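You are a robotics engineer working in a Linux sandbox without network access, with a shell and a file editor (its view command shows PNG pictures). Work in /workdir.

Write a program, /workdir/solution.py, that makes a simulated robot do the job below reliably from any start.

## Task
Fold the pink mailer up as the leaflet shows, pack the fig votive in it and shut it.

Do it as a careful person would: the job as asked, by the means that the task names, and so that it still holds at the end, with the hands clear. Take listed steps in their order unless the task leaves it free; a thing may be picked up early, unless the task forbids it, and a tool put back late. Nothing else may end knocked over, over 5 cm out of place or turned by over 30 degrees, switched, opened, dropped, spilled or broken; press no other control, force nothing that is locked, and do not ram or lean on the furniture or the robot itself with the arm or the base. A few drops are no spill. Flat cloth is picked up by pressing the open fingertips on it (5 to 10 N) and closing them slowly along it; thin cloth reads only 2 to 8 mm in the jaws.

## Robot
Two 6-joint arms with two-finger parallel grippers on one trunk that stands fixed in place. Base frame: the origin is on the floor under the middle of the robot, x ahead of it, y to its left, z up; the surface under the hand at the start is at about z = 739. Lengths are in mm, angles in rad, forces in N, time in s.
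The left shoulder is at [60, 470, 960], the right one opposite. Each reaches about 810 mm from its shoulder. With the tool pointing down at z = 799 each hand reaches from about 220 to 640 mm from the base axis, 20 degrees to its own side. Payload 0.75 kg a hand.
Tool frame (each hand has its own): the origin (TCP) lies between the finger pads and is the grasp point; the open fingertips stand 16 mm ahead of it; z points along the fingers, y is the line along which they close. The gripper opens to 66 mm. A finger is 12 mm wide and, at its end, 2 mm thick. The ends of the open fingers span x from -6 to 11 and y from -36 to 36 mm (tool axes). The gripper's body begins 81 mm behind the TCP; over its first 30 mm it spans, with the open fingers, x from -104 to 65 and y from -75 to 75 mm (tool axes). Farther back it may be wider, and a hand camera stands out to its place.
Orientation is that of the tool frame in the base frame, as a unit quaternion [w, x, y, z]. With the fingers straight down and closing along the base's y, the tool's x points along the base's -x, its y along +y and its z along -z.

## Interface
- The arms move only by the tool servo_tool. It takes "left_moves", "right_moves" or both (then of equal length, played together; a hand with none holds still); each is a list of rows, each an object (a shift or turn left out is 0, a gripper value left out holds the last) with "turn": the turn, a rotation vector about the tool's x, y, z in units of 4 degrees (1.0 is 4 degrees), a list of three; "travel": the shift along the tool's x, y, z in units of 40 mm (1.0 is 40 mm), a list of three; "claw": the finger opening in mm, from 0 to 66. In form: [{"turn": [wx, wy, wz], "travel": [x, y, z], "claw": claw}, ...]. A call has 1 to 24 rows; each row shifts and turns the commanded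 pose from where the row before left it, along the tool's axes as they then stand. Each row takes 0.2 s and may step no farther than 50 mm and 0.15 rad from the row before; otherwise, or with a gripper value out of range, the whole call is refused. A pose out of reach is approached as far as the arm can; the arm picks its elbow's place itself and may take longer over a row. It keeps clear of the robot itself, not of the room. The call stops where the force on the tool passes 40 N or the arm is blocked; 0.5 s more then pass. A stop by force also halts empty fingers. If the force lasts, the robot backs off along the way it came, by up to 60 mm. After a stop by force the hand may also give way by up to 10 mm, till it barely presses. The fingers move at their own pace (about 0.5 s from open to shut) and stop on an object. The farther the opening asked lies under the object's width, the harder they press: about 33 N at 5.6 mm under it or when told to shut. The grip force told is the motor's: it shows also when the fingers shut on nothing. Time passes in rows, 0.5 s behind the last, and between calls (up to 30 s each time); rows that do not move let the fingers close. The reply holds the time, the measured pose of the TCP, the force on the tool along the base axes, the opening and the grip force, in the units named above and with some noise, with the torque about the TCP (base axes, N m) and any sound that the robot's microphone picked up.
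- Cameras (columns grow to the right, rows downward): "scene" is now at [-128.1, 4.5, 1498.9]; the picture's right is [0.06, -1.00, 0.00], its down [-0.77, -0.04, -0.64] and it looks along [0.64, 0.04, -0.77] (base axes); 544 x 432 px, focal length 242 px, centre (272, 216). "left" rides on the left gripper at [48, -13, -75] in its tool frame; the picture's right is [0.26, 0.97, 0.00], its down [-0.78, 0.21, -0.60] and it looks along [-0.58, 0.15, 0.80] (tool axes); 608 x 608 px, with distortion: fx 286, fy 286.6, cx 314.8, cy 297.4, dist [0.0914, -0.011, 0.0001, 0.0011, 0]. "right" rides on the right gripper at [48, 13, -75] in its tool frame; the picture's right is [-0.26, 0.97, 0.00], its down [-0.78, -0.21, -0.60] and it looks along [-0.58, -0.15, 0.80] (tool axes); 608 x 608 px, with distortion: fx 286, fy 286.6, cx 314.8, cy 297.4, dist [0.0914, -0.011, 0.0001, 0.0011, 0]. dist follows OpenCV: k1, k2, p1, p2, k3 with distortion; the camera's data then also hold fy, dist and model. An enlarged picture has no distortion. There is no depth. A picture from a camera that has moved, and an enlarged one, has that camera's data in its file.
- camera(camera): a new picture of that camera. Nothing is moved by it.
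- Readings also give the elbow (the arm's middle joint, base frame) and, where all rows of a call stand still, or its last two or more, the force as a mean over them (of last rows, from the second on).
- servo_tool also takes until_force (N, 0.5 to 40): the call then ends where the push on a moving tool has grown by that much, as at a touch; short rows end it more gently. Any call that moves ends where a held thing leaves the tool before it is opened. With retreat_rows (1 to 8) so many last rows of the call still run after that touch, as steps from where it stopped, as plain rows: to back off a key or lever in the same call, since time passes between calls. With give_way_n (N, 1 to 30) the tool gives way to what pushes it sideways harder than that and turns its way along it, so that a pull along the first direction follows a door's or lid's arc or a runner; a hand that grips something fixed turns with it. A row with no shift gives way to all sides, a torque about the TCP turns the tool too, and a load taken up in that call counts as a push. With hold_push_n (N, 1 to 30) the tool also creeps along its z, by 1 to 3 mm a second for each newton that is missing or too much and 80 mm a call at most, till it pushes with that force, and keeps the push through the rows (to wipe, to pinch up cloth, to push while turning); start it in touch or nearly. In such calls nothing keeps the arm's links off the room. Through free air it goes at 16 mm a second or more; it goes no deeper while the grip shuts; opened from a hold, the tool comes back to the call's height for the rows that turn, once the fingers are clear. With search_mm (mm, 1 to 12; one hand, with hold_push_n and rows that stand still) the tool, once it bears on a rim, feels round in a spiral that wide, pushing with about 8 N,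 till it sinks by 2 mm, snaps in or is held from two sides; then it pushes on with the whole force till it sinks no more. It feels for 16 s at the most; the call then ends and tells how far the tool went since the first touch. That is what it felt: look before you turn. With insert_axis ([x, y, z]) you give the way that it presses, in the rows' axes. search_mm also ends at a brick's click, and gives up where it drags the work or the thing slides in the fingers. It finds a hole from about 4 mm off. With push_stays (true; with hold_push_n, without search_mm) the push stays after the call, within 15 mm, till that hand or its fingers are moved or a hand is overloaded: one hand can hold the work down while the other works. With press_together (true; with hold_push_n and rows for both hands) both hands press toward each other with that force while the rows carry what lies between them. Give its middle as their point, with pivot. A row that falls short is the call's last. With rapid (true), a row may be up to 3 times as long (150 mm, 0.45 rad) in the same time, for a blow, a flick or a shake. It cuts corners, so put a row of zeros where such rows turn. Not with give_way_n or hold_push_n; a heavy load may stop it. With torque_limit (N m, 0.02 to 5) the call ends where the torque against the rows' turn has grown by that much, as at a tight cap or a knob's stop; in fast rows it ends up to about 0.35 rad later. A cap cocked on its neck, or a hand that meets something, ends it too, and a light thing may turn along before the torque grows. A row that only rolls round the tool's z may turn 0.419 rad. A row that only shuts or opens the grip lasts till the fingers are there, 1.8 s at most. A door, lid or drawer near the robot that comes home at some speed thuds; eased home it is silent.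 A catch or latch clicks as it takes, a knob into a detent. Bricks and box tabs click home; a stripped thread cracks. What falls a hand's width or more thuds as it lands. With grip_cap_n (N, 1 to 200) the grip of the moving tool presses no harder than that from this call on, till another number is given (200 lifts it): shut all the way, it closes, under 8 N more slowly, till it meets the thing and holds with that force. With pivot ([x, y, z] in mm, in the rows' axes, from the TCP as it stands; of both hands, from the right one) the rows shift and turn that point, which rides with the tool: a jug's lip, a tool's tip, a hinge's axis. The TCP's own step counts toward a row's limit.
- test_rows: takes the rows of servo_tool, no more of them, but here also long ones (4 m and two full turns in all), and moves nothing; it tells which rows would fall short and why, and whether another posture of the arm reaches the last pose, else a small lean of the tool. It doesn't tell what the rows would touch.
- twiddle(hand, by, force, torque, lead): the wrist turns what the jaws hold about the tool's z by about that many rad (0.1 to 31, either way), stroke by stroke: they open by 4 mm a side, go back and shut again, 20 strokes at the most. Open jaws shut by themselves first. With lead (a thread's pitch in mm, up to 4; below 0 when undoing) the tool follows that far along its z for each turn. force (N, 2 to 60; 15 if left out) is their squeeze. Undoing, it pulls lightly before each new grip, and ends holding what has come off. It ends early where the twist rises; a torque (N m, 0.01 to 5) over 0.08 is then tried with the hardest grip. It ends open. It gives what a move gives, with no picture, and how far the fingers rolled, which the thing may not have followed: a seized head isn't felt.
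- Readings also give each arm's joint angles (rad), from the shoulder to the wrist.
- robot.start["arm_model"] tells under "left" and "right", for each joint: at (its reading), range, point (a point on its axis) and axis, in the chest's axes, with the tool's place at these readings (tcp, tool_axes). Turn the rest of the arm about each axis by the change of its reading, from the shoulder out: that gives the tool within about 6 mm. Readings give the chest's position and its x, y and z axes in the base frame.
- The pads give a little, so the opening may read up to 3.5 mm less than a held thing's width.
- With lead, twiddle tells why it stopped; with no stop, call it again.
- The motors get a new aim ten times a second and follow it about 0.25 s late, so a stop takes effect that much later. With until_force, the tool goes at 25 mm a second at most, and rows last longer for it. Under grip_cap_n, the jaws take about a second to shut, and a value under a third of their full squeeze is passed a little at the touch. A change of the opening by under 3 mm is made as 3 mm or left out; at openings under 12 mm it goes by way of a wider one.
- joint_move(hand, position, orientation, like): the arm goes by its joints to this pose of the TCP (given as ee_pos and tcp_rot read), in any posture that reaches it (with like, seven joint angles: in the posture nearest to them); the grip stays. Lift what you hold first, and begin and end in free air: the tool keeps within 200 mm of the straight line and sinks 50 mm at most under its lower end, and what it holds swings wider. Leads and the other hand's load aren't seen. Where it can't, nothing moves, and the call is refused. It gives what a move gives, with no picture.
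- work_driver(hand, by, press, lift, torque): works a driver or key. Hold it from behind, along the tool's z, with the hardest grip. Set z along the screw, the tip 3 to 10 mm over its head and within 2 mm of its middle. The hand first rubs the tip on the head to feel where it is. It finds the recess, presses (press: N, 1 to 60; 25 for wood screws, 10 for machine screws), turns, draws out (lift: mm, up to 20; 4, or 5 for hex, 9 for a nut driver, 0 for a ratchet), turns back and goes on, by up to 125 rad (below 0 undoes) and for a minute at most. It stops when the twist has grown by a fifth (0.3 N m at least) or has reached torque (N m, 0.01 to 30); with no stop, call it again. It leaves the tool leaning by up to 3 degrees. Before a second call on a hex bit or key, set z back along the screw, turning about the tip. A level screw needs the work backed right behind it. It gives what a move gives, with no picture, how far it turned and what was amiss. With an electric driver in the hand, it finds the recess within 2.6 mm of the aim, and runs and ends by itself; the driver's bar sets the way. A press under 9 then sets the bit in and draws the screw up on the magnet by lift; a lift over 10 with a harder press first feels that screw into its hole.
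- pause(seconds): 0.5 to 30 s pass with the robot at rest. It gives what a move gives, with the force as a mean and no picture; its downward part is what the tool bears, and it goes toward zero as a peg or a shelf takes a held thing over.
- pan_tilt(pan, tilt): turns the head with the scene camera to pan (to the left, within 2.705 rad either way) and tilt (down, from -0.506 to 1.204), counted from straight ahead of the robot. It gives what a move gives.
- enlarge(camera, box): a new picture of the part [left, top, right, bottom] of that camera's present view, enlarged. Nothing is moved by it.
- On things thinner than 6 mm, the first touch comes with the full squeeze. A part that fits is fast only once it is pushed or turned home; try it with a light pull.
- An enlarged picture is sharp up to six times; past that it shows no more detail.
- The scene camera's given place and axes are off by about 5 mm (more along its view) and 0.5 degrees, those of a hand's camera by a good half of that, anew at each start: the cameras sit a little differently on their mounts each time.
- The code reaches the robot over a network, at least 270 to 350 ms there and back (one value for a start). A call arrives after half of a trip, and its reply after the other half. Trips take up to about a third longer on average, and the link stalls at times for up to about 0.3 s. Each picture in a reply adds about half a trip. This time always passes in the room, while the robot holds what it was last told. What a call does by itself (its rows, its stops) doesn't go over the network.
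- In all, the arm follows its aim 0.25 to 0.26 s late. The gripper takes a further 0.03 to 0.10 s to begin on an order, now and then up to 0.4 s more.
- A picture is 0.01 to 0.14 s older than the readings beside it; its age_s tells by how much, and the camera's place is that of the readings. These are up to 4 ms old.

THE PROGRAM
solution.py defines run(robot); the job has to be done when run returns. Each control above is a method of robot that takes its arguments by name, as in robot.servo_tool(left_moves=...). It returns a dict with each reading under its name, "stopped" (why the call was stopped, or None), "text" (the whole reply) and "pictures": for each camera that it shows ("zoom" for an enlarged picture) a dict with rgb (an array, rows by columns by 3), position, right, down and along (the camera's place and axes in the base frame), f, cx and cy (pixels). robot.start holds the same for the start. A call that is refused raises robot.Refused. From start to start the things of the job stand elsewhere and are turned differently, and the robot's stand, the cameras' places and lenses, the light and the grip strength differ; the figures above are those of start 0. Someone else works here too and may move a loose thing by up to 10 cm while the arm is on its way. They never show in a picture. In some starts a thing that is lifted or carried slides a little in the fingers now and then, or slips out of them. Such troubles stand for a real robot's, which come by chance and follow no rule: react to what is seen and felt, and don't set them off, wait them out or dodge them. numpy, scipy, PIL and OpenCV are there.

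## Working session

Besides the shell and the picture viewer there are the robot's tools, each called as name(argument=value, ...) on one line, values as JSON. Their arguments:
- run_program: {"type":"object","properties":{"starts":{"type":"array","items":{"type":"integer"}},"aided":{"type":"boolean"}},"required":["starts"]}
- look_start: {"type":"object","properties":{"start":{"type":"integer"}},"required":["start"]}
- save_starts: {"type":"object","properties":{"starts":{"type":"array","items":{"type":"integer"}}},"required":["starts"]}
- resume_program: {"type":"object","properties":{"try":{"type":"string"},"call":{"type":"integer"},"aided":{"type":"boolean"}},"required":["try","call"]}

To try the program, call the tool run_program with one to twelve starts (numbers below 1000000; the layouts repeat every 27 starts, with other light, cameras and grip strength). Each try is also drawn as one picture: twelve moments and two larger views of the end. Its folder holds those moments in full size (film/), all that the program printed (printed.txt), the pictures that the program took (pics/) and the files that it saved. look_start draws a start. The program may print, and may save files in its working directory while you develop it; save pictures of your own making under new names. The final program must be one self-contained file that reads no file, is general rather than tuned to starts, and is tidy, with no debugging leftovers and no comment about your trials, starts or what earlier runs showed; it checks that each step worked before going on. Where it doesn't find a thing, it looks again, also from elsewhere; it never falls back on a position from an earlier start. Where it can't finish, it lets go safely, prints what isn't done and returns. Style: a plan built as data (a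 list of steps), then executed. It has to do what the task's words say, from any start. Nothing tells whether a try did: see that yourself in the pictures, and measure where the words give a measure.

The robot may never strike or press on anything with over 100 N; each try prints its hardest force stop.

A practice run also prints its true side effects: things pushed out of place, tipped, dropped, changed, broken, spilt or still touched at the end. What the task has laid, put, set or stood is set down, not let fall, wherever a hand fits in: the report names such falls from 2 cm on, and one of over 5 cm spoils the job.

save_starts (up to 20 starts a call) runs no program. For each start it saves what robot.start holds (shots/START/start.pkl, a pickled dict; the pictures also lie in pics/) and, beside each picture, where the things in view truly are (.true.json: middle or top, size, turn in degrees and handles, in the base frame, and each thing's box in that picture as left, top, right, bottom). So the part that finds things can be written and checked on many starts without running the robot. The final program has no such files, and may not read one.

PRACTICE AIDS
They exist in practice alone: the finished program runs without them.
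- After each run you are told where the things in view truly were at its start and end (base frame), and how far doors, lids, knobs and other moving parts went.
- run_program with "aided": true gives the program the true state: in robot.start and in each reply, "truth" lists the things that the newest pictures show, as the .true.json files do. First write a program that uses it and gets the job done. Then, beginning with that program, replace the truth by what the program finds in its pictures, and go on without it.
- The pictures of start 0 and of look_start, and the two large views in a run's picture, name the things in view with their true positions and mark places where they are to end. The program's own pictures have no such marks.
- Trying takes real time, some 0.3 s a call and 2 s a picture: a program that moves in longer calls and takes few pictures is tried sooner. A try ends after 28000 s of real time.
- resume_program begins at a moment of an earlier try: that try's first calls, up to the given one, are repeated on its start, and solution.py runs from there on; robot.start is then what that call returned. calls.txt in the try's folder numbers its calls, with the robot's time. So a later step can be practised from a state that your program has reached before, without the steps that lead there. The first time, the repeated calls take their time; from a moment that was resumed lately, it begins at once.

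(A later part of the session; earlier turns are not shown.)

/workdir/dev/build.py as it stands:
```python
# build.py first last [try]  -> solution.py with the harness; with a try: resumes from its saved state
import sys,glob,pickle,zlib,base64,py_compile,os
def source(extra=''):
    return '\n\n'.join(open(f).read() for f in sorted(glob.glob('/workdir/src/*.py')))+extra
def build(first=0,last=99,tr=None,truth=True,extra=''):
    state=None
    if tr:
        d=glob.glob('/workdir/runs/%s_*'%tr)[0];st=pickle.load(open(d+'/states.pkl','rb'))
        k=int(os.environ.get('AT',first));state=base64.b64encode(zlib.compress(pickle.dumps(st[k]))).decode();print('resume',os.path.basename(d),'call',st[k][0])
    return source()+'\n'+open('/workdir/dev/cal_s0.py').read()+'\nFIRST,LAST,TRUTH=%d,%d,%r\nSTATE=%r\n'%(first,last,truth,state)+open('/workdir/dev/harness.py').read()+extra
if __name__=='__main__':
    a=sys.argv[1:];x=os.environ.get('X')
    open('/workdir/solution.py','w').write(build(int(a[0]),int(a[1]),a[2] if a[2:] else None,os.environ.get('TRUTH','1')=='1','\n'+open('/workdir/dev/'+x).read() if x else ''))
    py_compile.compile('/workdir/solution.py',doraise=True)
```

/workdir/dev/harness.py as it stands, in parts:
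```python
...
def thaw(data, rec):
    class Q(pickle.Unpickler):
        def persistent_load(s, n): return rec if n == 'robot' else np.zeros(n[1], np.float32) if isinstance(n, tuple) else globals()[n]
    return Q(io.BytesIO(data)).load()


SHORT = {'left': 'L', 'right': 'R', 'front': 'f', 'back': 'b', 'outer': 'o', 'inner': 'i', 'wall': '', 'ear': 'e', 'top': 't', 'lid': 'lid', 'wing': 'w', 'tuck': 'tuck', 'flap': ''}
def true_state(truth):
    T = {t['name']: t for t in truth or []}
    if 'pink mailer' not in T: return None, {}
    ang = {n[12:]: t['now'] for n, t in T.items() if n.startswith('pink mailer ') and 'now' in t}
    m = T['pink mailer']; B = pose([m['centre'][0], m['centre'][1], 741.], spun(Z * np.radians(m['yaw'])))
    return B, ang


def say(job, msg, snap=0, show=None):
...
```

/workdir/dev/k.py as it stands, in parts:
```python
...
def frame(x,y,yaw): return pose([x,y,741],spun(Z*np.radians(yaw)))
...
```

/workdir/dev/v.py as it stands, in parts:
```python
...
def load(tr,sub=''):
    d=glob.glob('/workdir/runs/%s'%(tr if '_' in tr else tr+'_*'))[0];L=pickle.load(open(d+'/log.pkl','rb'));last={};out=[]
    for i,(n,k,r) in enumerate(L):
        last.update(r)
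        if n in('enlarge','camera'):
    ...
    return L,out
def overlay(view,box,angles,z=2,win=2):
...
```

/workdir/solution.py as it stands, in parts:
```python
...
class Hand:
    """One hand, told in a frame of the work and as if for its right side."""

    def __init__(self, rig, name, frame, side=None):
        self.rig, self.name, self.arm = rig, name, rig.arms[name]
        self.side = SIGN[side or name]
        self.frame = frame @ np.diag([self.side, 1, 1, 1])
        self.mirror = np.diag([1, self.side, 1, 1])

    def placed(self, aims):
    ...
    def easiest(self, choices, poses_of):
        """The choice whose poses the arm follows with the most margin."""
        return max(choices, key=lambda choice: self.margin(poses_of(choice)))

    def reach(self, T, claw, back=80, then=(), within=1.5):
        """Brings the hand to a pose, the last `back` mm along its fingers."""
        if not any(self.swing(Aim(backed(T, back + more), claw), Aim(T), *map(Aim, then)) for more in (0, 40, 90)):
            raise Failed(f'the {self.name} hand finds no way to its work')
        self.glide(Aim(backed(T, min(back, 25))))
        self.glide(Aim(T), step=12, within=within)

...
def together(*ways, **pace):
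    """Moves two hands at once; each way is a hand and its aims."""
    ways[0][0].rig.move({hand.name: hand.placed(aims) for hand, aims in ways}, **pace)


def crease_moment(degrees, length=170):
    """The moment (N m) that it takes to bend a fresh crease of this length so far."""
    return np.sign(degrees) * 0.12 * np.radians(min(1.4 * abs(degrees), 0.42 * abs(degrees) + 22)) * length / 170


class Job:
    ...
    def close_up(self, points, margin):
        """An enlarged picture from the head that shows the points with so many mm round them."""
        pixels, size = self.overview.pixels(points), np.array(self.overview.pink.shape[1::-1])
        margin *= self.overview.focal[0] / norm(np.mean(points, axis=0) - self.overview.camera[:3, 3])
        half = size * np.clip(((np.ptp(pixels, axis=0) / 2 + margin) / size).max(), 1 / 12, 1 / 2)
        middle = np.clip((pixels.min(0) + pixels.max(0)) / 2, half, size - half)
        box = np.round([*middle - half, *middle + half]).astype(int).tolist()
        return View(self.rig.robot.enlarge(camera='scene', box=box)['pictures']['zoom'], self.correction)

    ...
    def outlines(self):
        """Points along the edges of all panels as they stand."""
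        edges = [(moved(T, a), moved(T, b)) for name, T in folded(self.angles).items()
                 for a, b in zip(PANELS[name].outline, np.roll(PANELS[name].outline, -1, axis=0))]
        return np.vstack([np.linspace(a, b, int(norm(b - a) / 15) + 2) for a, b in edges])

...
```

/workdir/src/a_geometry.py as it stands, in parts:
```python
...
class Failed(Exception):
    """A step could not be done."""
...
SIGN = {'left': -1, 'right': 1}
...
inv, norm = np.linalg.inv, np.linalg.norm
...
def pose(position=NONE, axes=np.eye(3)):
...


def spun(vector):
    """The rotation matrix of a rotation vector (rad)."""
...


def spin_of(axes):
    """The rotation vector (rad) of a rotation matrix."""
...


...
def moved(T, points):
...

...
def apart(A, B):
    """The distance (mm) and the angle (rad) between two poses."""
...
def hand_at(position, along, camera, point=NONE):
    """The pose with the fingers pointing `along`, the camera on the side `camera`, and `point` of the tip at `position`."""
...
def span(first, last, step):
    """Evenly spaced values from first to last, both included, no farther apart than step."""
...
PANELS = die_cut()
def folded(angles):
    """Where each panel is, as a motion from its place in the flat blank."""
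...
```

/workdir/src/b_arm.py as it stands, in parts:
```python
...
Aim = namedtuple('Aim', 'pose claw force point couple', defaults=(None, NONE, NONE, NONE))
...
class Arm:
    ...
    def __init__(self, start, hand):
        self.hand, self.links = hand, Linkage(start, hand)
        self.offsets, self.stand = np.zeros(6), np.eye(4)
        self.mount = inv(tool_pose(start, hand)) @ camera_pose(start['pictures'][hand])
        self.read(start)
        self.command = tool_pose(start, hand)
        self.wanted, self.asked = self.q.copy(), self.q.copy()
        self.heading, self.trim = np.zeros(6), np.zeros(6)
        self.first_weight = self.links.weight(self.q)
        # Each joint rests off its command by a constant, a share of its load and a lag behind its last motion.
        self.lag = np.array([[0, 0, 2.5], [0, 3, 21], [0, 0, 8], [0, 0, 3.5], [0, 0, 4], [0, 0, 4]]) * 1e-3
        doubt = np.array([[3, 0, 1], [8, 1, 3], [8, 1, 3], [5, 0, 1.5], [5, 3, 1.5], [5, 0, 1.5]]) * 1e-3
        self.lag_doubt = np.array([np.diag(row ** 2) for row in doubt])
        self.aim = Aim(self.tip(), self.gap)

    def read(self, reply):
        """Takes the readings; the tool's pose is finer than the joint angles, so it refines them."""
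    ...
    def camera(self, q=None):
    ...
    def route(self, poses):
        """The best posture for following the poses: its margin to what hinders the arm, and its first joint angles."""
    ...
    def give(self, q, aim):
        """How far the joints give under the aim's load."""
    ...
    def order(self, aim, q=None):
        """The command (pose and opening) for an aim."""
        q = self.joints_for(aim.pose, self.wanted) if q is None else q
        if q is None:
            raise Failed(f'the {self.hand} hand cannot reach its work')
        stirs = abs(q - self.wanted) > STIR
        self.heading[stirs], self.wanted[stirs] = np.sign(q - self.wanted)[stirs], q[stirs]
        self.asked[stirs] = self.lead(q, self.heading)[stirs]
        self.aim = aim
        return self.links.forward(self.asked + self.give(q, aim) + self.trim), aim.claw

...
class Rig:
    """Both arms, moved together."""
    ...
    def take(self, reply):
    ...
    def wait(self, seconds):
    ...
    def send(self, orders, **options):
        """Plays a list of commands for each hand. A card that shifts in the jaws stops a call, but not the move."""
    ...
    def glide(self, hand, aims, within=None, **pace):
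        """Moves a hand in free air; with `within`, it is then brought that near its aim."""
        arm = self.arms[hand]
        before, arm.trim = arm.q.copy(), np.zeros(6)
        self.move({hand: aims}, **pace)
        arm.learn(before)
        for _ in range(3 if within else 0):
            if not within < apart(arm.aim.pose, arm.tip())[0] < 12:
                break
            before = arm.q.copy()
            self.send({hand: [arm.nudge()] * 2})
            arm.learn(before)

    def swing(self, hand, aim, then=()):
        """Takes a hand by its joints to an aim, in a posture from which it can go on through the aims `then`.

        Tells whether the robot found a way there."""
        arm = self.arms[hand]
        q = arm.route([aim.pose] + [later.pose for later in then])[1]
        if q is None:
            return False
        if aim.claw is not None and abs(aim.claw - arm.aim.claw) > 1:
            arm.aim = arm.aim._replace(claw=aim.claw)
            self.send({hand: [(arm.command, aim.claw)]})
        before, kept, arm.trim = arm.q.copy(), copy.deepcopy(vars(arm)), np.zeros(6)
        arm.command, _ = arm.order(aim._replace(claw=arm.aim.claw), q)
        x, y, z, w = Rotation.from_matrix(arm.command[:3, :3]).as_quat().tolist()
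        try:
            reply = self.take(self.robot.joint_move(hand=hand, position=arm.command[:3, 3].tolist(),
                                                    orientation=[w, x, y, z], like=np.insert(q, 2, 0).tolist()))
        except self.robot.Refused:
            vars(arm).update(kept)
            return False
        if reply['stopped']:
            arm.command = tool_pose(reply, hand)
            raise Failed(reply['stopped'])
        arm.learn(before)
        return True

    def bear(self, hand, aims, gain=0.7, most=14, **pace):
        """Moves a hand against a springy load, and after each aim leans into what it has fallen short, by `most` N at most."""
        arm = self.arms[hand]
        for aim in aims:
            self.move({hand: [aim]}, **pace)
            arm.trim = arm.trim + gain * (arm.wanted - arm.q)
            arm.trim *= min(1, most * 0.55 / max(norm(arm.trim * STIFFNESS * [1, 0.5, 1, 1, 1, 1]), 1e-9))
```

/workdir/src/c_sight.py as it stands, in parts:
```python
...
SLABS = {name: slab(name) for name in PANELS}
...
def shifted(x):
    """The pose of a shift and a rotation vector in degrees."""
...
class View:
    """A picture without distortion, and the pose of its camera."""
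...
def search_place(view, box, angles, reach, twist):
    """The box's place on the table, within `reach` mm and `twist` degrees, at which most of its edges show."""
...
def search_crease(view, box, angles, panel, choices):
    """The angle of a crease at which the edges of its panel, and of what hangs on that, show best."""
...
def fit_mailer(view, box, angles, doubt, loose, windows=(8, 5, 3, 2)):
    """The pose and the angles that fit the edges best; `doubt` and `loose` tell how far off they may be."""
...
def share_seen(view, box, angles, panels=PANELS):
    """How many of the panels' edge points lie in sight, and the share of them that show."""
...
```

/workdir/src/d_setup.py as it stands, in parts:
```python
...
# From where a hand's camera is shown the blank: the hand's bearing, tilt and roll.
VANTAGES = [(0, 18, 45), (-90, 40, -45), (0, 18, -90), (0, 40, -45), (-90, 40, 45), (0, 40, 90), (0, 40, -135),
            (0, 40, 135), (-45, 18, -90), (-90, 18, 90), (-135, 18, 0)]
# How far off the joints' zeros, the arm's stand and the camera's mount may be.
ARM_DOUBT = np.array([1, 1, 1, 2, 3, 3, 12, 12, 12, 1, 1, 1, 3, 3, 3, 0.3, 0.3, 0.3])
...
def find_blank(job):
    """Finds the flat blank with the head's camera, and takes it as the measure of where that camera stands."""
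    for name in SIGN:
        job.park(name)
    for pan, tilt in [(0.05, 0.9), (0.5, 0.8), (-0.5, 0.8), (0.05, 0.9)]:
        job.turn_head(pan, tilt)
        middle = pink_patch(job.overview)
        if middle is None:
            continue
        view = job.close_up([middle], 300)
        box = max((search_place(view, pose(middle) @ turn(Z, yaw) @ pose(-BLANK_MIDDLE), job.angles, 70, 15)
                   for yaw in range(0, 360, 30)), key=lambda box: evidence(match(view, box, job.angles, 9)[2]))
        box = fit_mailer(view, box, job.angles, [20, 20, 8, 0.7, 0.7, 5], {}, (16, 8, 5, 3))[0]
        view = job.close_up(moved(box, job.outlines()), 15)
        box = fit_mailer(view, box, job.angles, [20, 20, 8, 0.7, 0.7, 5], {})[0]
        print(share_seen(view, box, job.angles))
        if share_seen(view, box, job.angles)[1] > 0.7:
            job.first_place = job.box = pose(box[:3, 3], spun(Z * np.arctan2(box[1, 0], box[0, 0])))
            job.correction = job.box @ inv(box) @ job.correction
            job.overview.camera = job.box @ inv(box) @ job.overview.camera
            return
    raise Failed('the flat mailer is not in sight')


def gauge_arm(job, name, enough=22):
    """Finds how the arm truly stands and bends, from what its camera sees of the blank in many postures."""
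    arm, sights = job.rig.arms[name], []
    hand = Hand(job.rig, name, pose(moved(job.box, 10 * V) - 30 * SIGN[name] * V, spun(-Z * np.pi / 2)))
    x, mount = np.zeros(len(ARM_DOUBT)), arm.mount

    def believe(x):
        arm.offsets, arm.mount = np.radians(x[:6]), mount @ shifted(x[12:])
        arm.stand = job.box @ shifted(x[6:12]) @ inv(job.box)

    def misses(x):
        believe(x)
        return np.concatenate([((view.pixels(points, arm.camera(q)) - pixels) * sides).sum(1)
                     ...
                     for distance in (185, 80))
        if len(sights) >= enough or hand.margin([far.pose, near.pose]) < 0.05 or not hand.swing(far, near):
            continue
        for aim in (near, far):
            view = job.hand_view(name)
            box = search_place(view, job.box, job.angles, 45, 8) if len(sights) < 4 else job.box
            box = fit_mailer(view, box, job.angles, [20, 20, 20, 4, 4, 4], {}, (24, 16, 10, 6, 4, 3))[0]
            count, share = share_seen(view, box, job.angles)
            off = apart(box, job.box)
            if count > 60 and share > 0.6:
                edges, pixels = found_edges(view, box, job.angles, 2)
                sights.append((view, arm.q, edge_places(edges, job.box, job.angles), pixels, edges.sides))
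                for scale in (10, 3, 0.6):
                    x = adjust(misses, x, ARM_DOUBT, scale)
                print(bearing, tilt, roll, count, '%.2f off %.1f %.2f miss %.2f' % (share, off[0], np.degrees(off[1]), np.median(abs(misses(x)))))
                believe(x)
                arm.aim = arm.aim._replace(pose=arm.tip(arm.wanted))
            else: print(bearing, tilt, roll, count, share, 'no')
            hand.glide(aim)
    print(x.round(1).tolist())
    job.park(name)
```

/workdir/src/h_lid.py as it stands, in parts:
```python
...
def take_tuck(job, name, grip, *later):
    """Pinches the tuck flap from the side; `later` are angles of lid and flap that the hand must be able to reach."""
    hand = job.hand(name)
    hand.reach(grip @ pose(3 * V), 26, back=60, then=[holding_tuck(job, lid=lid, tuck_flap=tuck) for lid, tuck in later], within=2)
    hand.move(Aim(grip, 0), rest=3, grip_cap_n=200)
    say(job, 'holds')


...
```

```bash
cd /workdir/dev; cat > tl2.py <<'E'
from v import *
import sys
job=thaw(pickle.load(open('/workdir/runs/058_start0/states.pkl','rb'))[1][1],None)
rng=np.random.default_rng(0);A=dict.fromkeys(PANELS,0.);ims=[]
for tr in ('036','039','040','042','047','050','052','056','057'):
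    L,P=load(tr);k=0
    for p in P:
        if p['k']['camera']!='scene': continue
        for n,kk,r in L[k:p['i']+1]: A.update(true_state(r.get('truth'))[1])
        k=p['i'];B=true_state(p['truth'])[0];m=[t for t in p['truth'] if t['name']=='pink mailer'][0]
        if m['tilt']>1: continue
        B=job.to_mine@B;v=View(p['pic'],job.correction);t=time.time()
        loose={n:4 for n in PANELS if abs(A[n])>8}
        box=B@shifted(rng.normal(size=6)*[3,3,0,0,0,1]);a={**A,**{n:A[n]+rng.normal()*3 for n in loose}}
        box,a=fit_mailer(v,box,a,[8,8,.1,.05,.05,3],loose,(12,8,5,3,2))
        d=inv(B)@box
        print(tr,p['i'],d[:2,3].round(1),np.degrees(spin_of(d[:3,:3]))[2].round(1),'%d %.2f'%share_seen(v,box,a),' '.join('%s%+.0f'%(''.join(SHORT[w] for w in n.split()),a[n]-A[n]) for n in loose if abs(a[n]-A[n])>1.5),'t%.1f'%(time.time()-t))
        ims.append((tr,p['i'],overlay(v,box,a,1.5)))
pickle.dump(ims,open('/tmp/ims.pkl','wb'))
E
python3 tl2.py
```

```text
036 36 [ 0.8 -0.2] -0.4 304 0.80  t0.2
036 52 [0.7 0.5] -0.1 454 0.90  t0.2
036 83 [-1.   0.8] -0.5 300 0.89 f+2 t0.2
036 91 [0.6 0.7] 0.4 416 0.96  t0.2
039 28 [-0.5  1.4] -0.4 332 0.56 Lt-12 Li-7 t0.2
039 33 [-0.6  1.1] 0.3 340 0.91 lid+2 Lt+4 Li+3 t0.2
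039 36 [-0.9  1.1] 0.3 370 0.99 Lt-13 Li-2 t0.2
040 6 [-0.6  0.6] -0.3 500 0.89 lid-2 Li-10 t0.2
040 30 [-0.6  0.7] 0.1 347 0.88 lid-2 Lbe+2 t0.2
040 33 [-1.   0.7] -0.2 378 0.96  t0.2
040 47 [-0.9  1.2] 0.4 279 0.90 lid-2 Lbe+2 t0.2
040 50 [-0.6  1.3] 0.2 378 0.94 Lbe+4 t0.2
040 54 [0.1 1.2] 0.2 509 0.96 lid-2 t0.2
040 73 [0.3 0.7] -0.2 317 0.94  t0.2
040 76 [0.5 0.7] -0.1 360 0.96  t0.2
040 89 [0.1 0.7] 0.8 268 0.94 Lbe+5 Rfe+3 Rbe+3 t0.2
040 92 [0.  0.7] 0.8 341 0.96 Rfe+2 t0.2
042 14 [-0.3  1.3] -0.4 279 0.94 Rfe-4 Rbe-2 t0.2
042 17 [-0.5  1.2] -0.2 362 0.96 lid-2 Rbe+7 t0.2
042 21 [-0.6  1.3] -0.4 500 0.96 lid-2 t0.2
042 32 [-0.5  1.3] -0.1 418 0.97 Rbe-3 t0.2
042 46 [-0.4  1.3] 0.4 319 0.94 b+3 lid-5 Lfe-3 Lt+3 Li-4 Rbe+3 t0.2
042 49 [-0.6  1.2] 0.4 259 0.93 lid-2 Lfe+2 Lbe-2 Lt-3 Li-2 Rbe+3 t0.2
042 53 [-0.5  1.7] -0.2 271 0.94 lid-3 Lt-9 Rbe-10 t0.2
042 56 [-0.9  1.7] 0.3 334 0.89 lid-3 Lbe-4 Rbe-11 t0.2
050 29 [0.9 2.4] -0.6 303 0.90 b-2 lid+2 Lfe-4 Lbe+3 Lt-3 t0.2
050 33 [-0.5  1.4] 0.1 372 0.94 Lt+2 t0.2
050 65 [-1.   1.2] 0.4 238 0.85 Lfe-4 Lt+6 Li+2 Rfe-5 Rbe+7 Rt-3 Ri+5 t0.2
050 69 [-0.3  0.9] -0.1 317 0.97 Lfe-2 Lbe-3 Lt-4 Li-2 Rfe+2 Rt+2 Ri+4 t0.2
052 18 [-0.5  0.9] 0.0 375 0.93 lid-2 Lbe-2 Lt-5 Li-2 Rfe-3 t0.2
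052 22 [-1.   1.2] 0.2 383 0.94 Lfe-4 Lbe+6 Lt+3 Li-3 Rfe+4 Ri+3 t0.2
052 31 [-0.5  1.2] -0.4 390 0.94 Lfe+4 Li-4 Rbe+3 Rt+6 Ri-3 t0.2
052 71 [-0.9  1.3] 0.5 463 0.93 Lfe+3 Lbe+6 Lt-2 Rfe+2 Rt+3 t0.2
056 1 [-0.6  1.1] -0.3 396 0.85 lid-5 tuck-3 Lfe+3 Rbe-5 Rt+5 t0.2
056 9 [-0.9  1.4] -0.3 466 0.86 lid+2 tuck-2 Lfe-3 Lbe-2 Lt+4 Rfe-2 Rlidw+2 Rt+4 Ri-6 t0.2
056 18 [-0.8  1.6] -0.2 488 0.82 Rbe-5 Rt+5 Ri+6 t0.2
056 20 [-0.9  1.4] -0.2 487 0.81 Lbe+4 Li+5 Rfe+2 Rt-3 Ri-5 t0.2
056 22 [-0.9  1.1] 0.4 490 0.97 Lfe+3 Lbe-2 Lt-6 Rbe-5 Rt-2 t0.2
056 25 [-0.8  1.7] 0.4 282 0.91 lid-2 Lfe+4 Lbe-3 Llidw-3 Rbe-2 Rlidw+5 Ri+2 t0.2
056 30 [-1.3  1.7] -0.3 516 0.97 Lfe+2 Lt-7 Rfe-5 Rbe-8 Ri+2 t0.2
056 37 [-1.3  1.8] -0.3 363 0.93 Lfe-9 Lbe-4 Lt+6 Rfe+3 Rbe+3 Ri-5 t0.2
057 7 [-0.8  1.7] 0.1 338 0.96 Lfe+4 Rfe-2 Rbe-5 Rlidw+2 Ri+5 t0.2
057 13 [-0.9  1.8] 0.1 213 0.92 tuck+2 Lfe-2 Lbe+2 Llidw+7 Lt-3 Li+3 Rbe+3 Rlidw+2 t0.2
057 19 [-1.1  1.1] -0.2 221 0.95 lid-3 tuck-4 Lfe+4 Llidw+3 Lt+4 Rfe-4 Rbe+2 Rlidw-2 Rt-2 Ri+5 t0.2
057 21 [-0.9  1.2] -0.3 186 0.95 lid-9 Lo-2 Rlidw+4 Ri-6 t0.2
057 23 [-0.9  1.2] -0.3 229 0.96 Lfe-4 Lbe+3 Llidw+6 Lo-3 Li-2 Rlidw-4 Rt-5 Ri-2 t0.2
```

```bash
cd /workdir; cp -r src /tmp/src_old; cat > src/d_job.py <<'E'
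# ---------------------------------------------------------------- the job

TABLE = 741                                             # roughly; the pictures settle it
PARKED = hand_at([340, -380, 1020], [0.1, 0.1, -1], [-0.5, -0.8, 0])
RESTING = [8, 8, 0.1, 0.05, 0.05, 3]                    # how far off the pose of a mailer on the table may be


class Moved(Failed):
    """A thing is no longer where the hand was sent to."""


class Hand:
    """One hand, told in a frame of the work and as if for its right side."""

    def __init__(self, job, name, frame, side=None):
        self.job, self.rig, self.name, self.arm = job, job.rig, name, job.rig.arms[name]
        self.side = SIGN[side or name]
        self.frame = frame @ np.diag([self.side, 1, 1, 1])
        self.mirror = np.diag([1, self.side, 1, 1])

    def placed(self, aims):
        R = self.frame[:3, :3]
        return [Aim(self.frame @ aim.pose @ self.mirror, aim.claw, R @ aim.force, self.mirror[:3, :3] @ aim.point,
                    self.side * R @ aim.couple) for aim in aims]

    def tip(self):
        return inv(self.frame) @ self.arm.tip() @ self.mirror

    def aimed(self):
        return inv(self.frame) @ self.arm.aim.pose @ self.mirror

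    def move(self, *aims, **pace):
        self.rig.move({self.name: self.placed(aims)}, **pace)

    def glide(self, *aims, **pace):
        self.rig.glide(self.name, self.placed(aims), **pace)

    def swing(self, aim, *then):
        return self.rig.swing(self.name, *self.placed([aim]), self.placed(then))

    def jaws(self, claw, rows=3, **options):
        self.rig.send({self.name: [self.arm.order(self.arm.aim._replace(claw=claw))] * rows}, **options)

    def pinch(self, **options):
        self.jaws(0, **{'grip_cap_n': 200, **options})
        self.confirm_pinch()

    def confirm_pinch(self):
        if self.arm.gap > 5:
            self.jaws(0, rows=5)
        if not 0.8 < self.arm.gap < 5:
            raise Failed(f'the {self.name} hand does not hold the card')

    def margin(self, poses):
        return self.arm.route([self.frame @ T @ self.mirror for T in poses])[0]

    def easiest(self, choices, poses_of):
        """The choice whose poses the arm follows with the most margin."""
        return max(choices, key=lambda choice: self.margin(poses_of(choice)))

    def approach(self, T, claw, back, then=()):
        """Brings the hand to `back` mm short of a pose, in a posture from which it can go on through `then`."""
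        if not any(self.swing(Aim(backed(T, back + more), claw), Aim(T), *map(Aim, then)) for more in (0, 40, 90)):
            raise Failed(f'the {self.name} hand finds no way to its work')

    def reach(self, T, claw, back=80, then=(), within=1.5):
        """Brings the hand to a pose at the mailer, the last part along its fingers, once the mailer is seen to be still there."""
        self.approach(T, claw, back, then)
        self.glide(Aim(backed(T, min(back, 30))))
        self.job.confirm_place()
        self.glide(Aim(T), step=12, within=within)

    def leave(self, back=80):
        self.glide(Aim(backed(self.aimed(), back)))


def backed(T, distance):
    return T @ pose(-distance * Z)


def together(*ways, **pace):
    """Moves two hands at once; each way is a hand and its aims."""
    ways[0][0].rig.move({hand.name: hand.placed(aims) for hand, aims in ways}, **pace)


def crease_moment(degrees, length=170):
    """The moment (N m) that it takes to bend a fresh crease of this length so far."""
    return np.sign(degrees) * 0.12 * np.radians(min(1.4 * abs(degrees), 0.42 * abs(degrees) + 22)) * length / 170


def level(box, z):
    return pose([*box[:2, 3], z], spun(Z * np.arctan2(box[1, 0], box[0, 0])))


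class Job:
    """What is known of the work: the mailer's frame and the angles of its creases, and which hand holds it how."""

    def __init__(self, robot):
        self.rig = Rig(robot)
        self.box, self.first_place, self.angles = None, None, dict.fromkeys(PANELS, 0.0)
        self.fixed = set()
        self.hold = None
        self.overview, self.correction = None, np.eye(4)

    def hand(self, name, side=None):
        return Hand(self, name, self.box, side)

    def place(self, panel, **changed):
        return folded({**self.angles, **{name.replace('_', ' '): angle for name, angle in changed.items()}})[panel]

    def outlines(self):
        """Points along the edges of all panels as they stand."""
        return np.vstack([moved(T, SLABS[name].points[::7]) for name, T in folded(self.angles).items()])

    def park(self, name):
        mirror = np.diag([1, -SIGN[name], 1, 1]) @ np.diag([1, -1, 1, 1])
        arm, T = self.rig.arms[name], mirror @ PARKED @ mirror
        if apart(arm.tip(), T)[0] > 40 and not any(self.rig.swing(name, Aim(pose(up * Z) @ T)) for up in (0, 50)):
            raise Failed(f'the {name} hand finds no way aside')

    def take_hold(self, hold):
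        """Has the mailer held as told: by a function, a hand and what else the function takes; or not at all."""
        if hold != self.hold:
            hold[0](self, *hold[1:]) if hold else self.let_go()
            self.hold = hold

    def let_go(self):
        if self.hold:
            holder, self.hold = self.hand(self.hold[1]), None
            holder.move(Aim(holder.aimed(), 24), rest=2)
            holder.leave(70)
            self.park(holder.name)
            self.look()

    def back_off(self):
        """Opens both hands where they are and draws them away along their fingers."""
        for name in sorted(SIGN, key=lambda name: bool(self.hold) and name == self.hold[1]):
            hand = Hand(self, name, np.eye(4), 'right')
            hand.arm.slacken()
            if hand.tip()[2, 3] < TABLE + 240:
                hand.jaws(min(max(hand.arm.gap + 12, 26), 66), grip_cap_n=200)
                hand.leave(70)
            self.park(name)
        self.hold = None

    def turn_head(self, pan, tilt):
        self.rig.take(self.rig.robot.pan_tilt(pan=pan, tilt=tilt))
        self.overview = View(self.rig.robot.camera(camera='scene')['pictures']['scene'], self.correction)

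    def close_up(self, points, margin):
        """An enlarged picture from the head that shows the points with so many mm round them."""
        pixels, size = self.overview.pixels(points), np.array(self.overview.pink.shape[1::-1])
        margin *= self.overview.focal[0] / norm(np.mean(points, axis=0) - self.overview.camera[:3, 3])
        half = size * np.clip(((np.ptp(pixels, axis=0) / 2 + margin) / size).max(), 1 / 12, 1 / 2)
        middle = np.clip((pixels.min(0) + pixels.max(0)) / 2, half, size - half)
        box = np.round([*middle - half, *middle + half]).astype(int).tolist()
        return View(self.rig.robot.enlarge(camera='scene', box=box)['pictures']['zoom'], self.correction)

    def hand_view(self, name):
        self.rig.wait(0.5)
        view = View(self.rig.robot.camera(camera=name)['pictures'][name])
        view.camera = self.rig.arms[name].camera()
        return view

    def measure(self, box, changed):
        """The mailer's pose near `box` and its angles in a new picture, or None if it does not show there."""
        view, angles = self.close_up(moved(box, self.outlines()), 30), dict(self.angles)
        for searching in (False, True):
            box = search_place(view, box, angles, 30, 10) if searching else box
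            box = fit_mailer(view, box, angles, RESTING, self.slack(angles), (12, 8, 5))[0]
            for panel in changed:
                angles[panel] = search_crease(view, box, angles, panel, span(-40 * (panel == 'lid'), 130, 2.5))
            box, angles = fit_mailer(view, box, angles, RESTING, self.slack(angles), (6, 4, 3, 2))
            count, share = share_seen(view, box, angles)
            say(self, f'seen {count} {share:.2f}', seen=(box, angles))
            if count > 100 and share > 0.72:
                return level(box, self.box[2, 3]), angles

    def slack(self, angles):
        """By how many degrees each crease that is bent and free may have changed."""
        return {name: 4 for name in PANELS if abs(angles[name]) > 8 and name not in self.fixed}

    def look(self, *changed):
        """Measures the mailer, and seeks the creases `changed` over their whole range; looks wider if it is gone."""
        found = self.measure(self.box, changed)
        for reach in (130, 220):
            if not found:
                view = self.close_up(moved(self.box, self.outlines()), reach)
                found = self.measure(search_place(view, self.box, self.angles, reach, 40), changed)
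        if not found:
            raise Failed('the mailer is not to be seen as it ought to stand')
        self.box, self.angles = found

    def confirm_place(self):
        if not self.hold:
            found = self.measure(self.box, ())
            if not found or apart(found[0], self.box) > (5, 0) or apart(found[0], self.box)[1] > 0.06:
                raise Moved('the mailer has been moved')
E
python3 - <<'E'
p='/workdir/src/d_job.py';s=open(p).read()
s=s.replace("mirror = np.diag([1, -SIGN[name], 1, 1]) @ np.diag([1, -1, 1, 1])","mirror = np.diag([1, SIGN[name], 1, 1])")
s=s.replace("apart(found[0], self.box) > (5, 0) or apart(found[0], self.box)[1] > 0.06","any(np.greater(apart(found[0], self.box), (5, 0.06)))")
open(p,'w').write(s)
p='/workdir/src/b_arm.py';s=open(p).read()
s=s[:s.index("    def bear(self")].rstrip()+'\n'
s=s.replace("        self.heading, self.trim = np.zeros(6), np.zeros(6)\n","        self.heading = np.zeros(6)\n")
s=s.replace(" + self.give(q, aim) + self.trim)"," + self.give(q, aim))")
s=s.replace("before, arm.trim = arm.q.copy(), np.zeros(6)","before = arm.q.copy()")
s=s.replace("before, kept, arm.trim = arm.q.copy(), copy.deepcopy(vars(arm)), np.zeros(6)","before, kept = arm.q.copy(), copy.deepcopy(vars(arm))")
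s=s.replace('''        self.wanted, self.asked = self.q.copy(), self.q.copy()
        self.heading = np.zeros(6)
''','''        self.slacken()
''').replace('''        self.aim = Aim(self.tip(), self.gap)

    def read''','''
    def slacken(self):
        """Aims at where the arm is."""
        self.wanted, self.asked, self.heading = self.q.copy(), self.q.copy(), np.zeros(6)
        self.aim = Aim(self.tip(), float(np.clip(self.gap, 0, 66)))

    def read''')
open(p,'w').write(s)
p='/workdir/src/d_setup.py';s=open(p).read()
s=s.replace("        print(share_seen(view, box, job.angles))\n","")
s=s.replace("pose(box[:3, 3], spun(Z * np.arctan2(box[1, 0], box[0, 0])))","level(box, box[2, 3])")
s=s.replace('''    hand = Hand(job.rig, name, pose(moved(job.box, 10 * V) - 30 * SIGN[name] * V, spun(-Z * np.pi / 2)))
''','''    target = moved(job.box, 10 * V) - 30 * SIGN[name] * V
    hand = Hand(job, name, pose([max(target[0], 400), *target[1:]], spun(-Z * np.pi / 2)))
''')
s=s.replace("VANTAGES = [(0, 18, 45), (-90, 40, -45), (0, 18, -90), (0, 40, -45), (-90, 40, 45), (0, 40, 90), (0, 40, -135),\n            (0, 40, 135), (-45, 18, -90), (-90, 18, 90), (-135, 18, 0)]",
"VANTAGES = [(0, 18, 45), (-70, 34, -45), (0, 18, -90), (0, 40, -45), (-80, 36, 45), (0, 40, 90), (0, 40, -135),\n            (0, 40, 135), (-45, 18, -90), (-90, 18, 90), (-135, 18, 0)]")
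s=s.replace("enough=22","enough=14")
s=s.replace("            off = apart(box, job.box)\n","").replace("share > 0.6:","share > 0.7:")
s=s.replace("""                print(bearing, tilt, roll, count, '%.2f off %.1f %.2f miss %.2f' % (share, off[0], np.degrees(off[1]), np.median(abs(misses(x)))))
""","").replace("            else: print(bearing, tilt, roll, count, share, 'no')\n","")
s=s.replace('''    print(x.round(1).tolist())
    job.park(name)
''','''    job.park(name)
    job.confirm_place()
    miss = np.median(abs(misses(x))) if len(sights) >= 8 else np.inf
    say(job, f'{len(sights)} {miss:.2f} {x.round(1).tolist()}')
    if miss > 0.9:
        raise Failed(f'the {name} camera did not see the blank well enough')


def settle_frame(job):
    """Shifts all that was measured so that it lies where the arms reckon it to be."""
    middle = job.box[:3, 3]
    shift = pose(middle - np.mean([moved(arm.stand, middle) for arm in job.rig.arms.values()], axis=0))
    job.box, job.first_place, job.correction = shift @ job.box, shift @ job.first_place, shift @ job.correction
    job.overview.camera = shift @ job.overview.camera
    for arm in job.rig.arms.values():
        arm.stand = shift @ arm.stand
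        arm.aim = arm.aim._replace(pose=shift @ arm.aim.pose)
''')
s=s.replace("x, mount = np.zeros(len(ARM_DOUBT)), arm.mount","x = np.zeros(len(ARM_DOUBT))").replace("np.radians(x[:6]), mount @ shifted(x[12:])","np.radians(x[:6]), arm.told_mount @ shifted(x[12:])")
open(p,'w').write(s)
p='/workdir/src/b_arm.py';s=open(p).read()
s=s.replace("        self.mount = inv(tool_pose","        self.mount = self.told_mount = inv(tool_pose")
open(p,'w').write(s)
E
grep -n "bear\b\|trim" src/*.py
```

```text
(no output)
```

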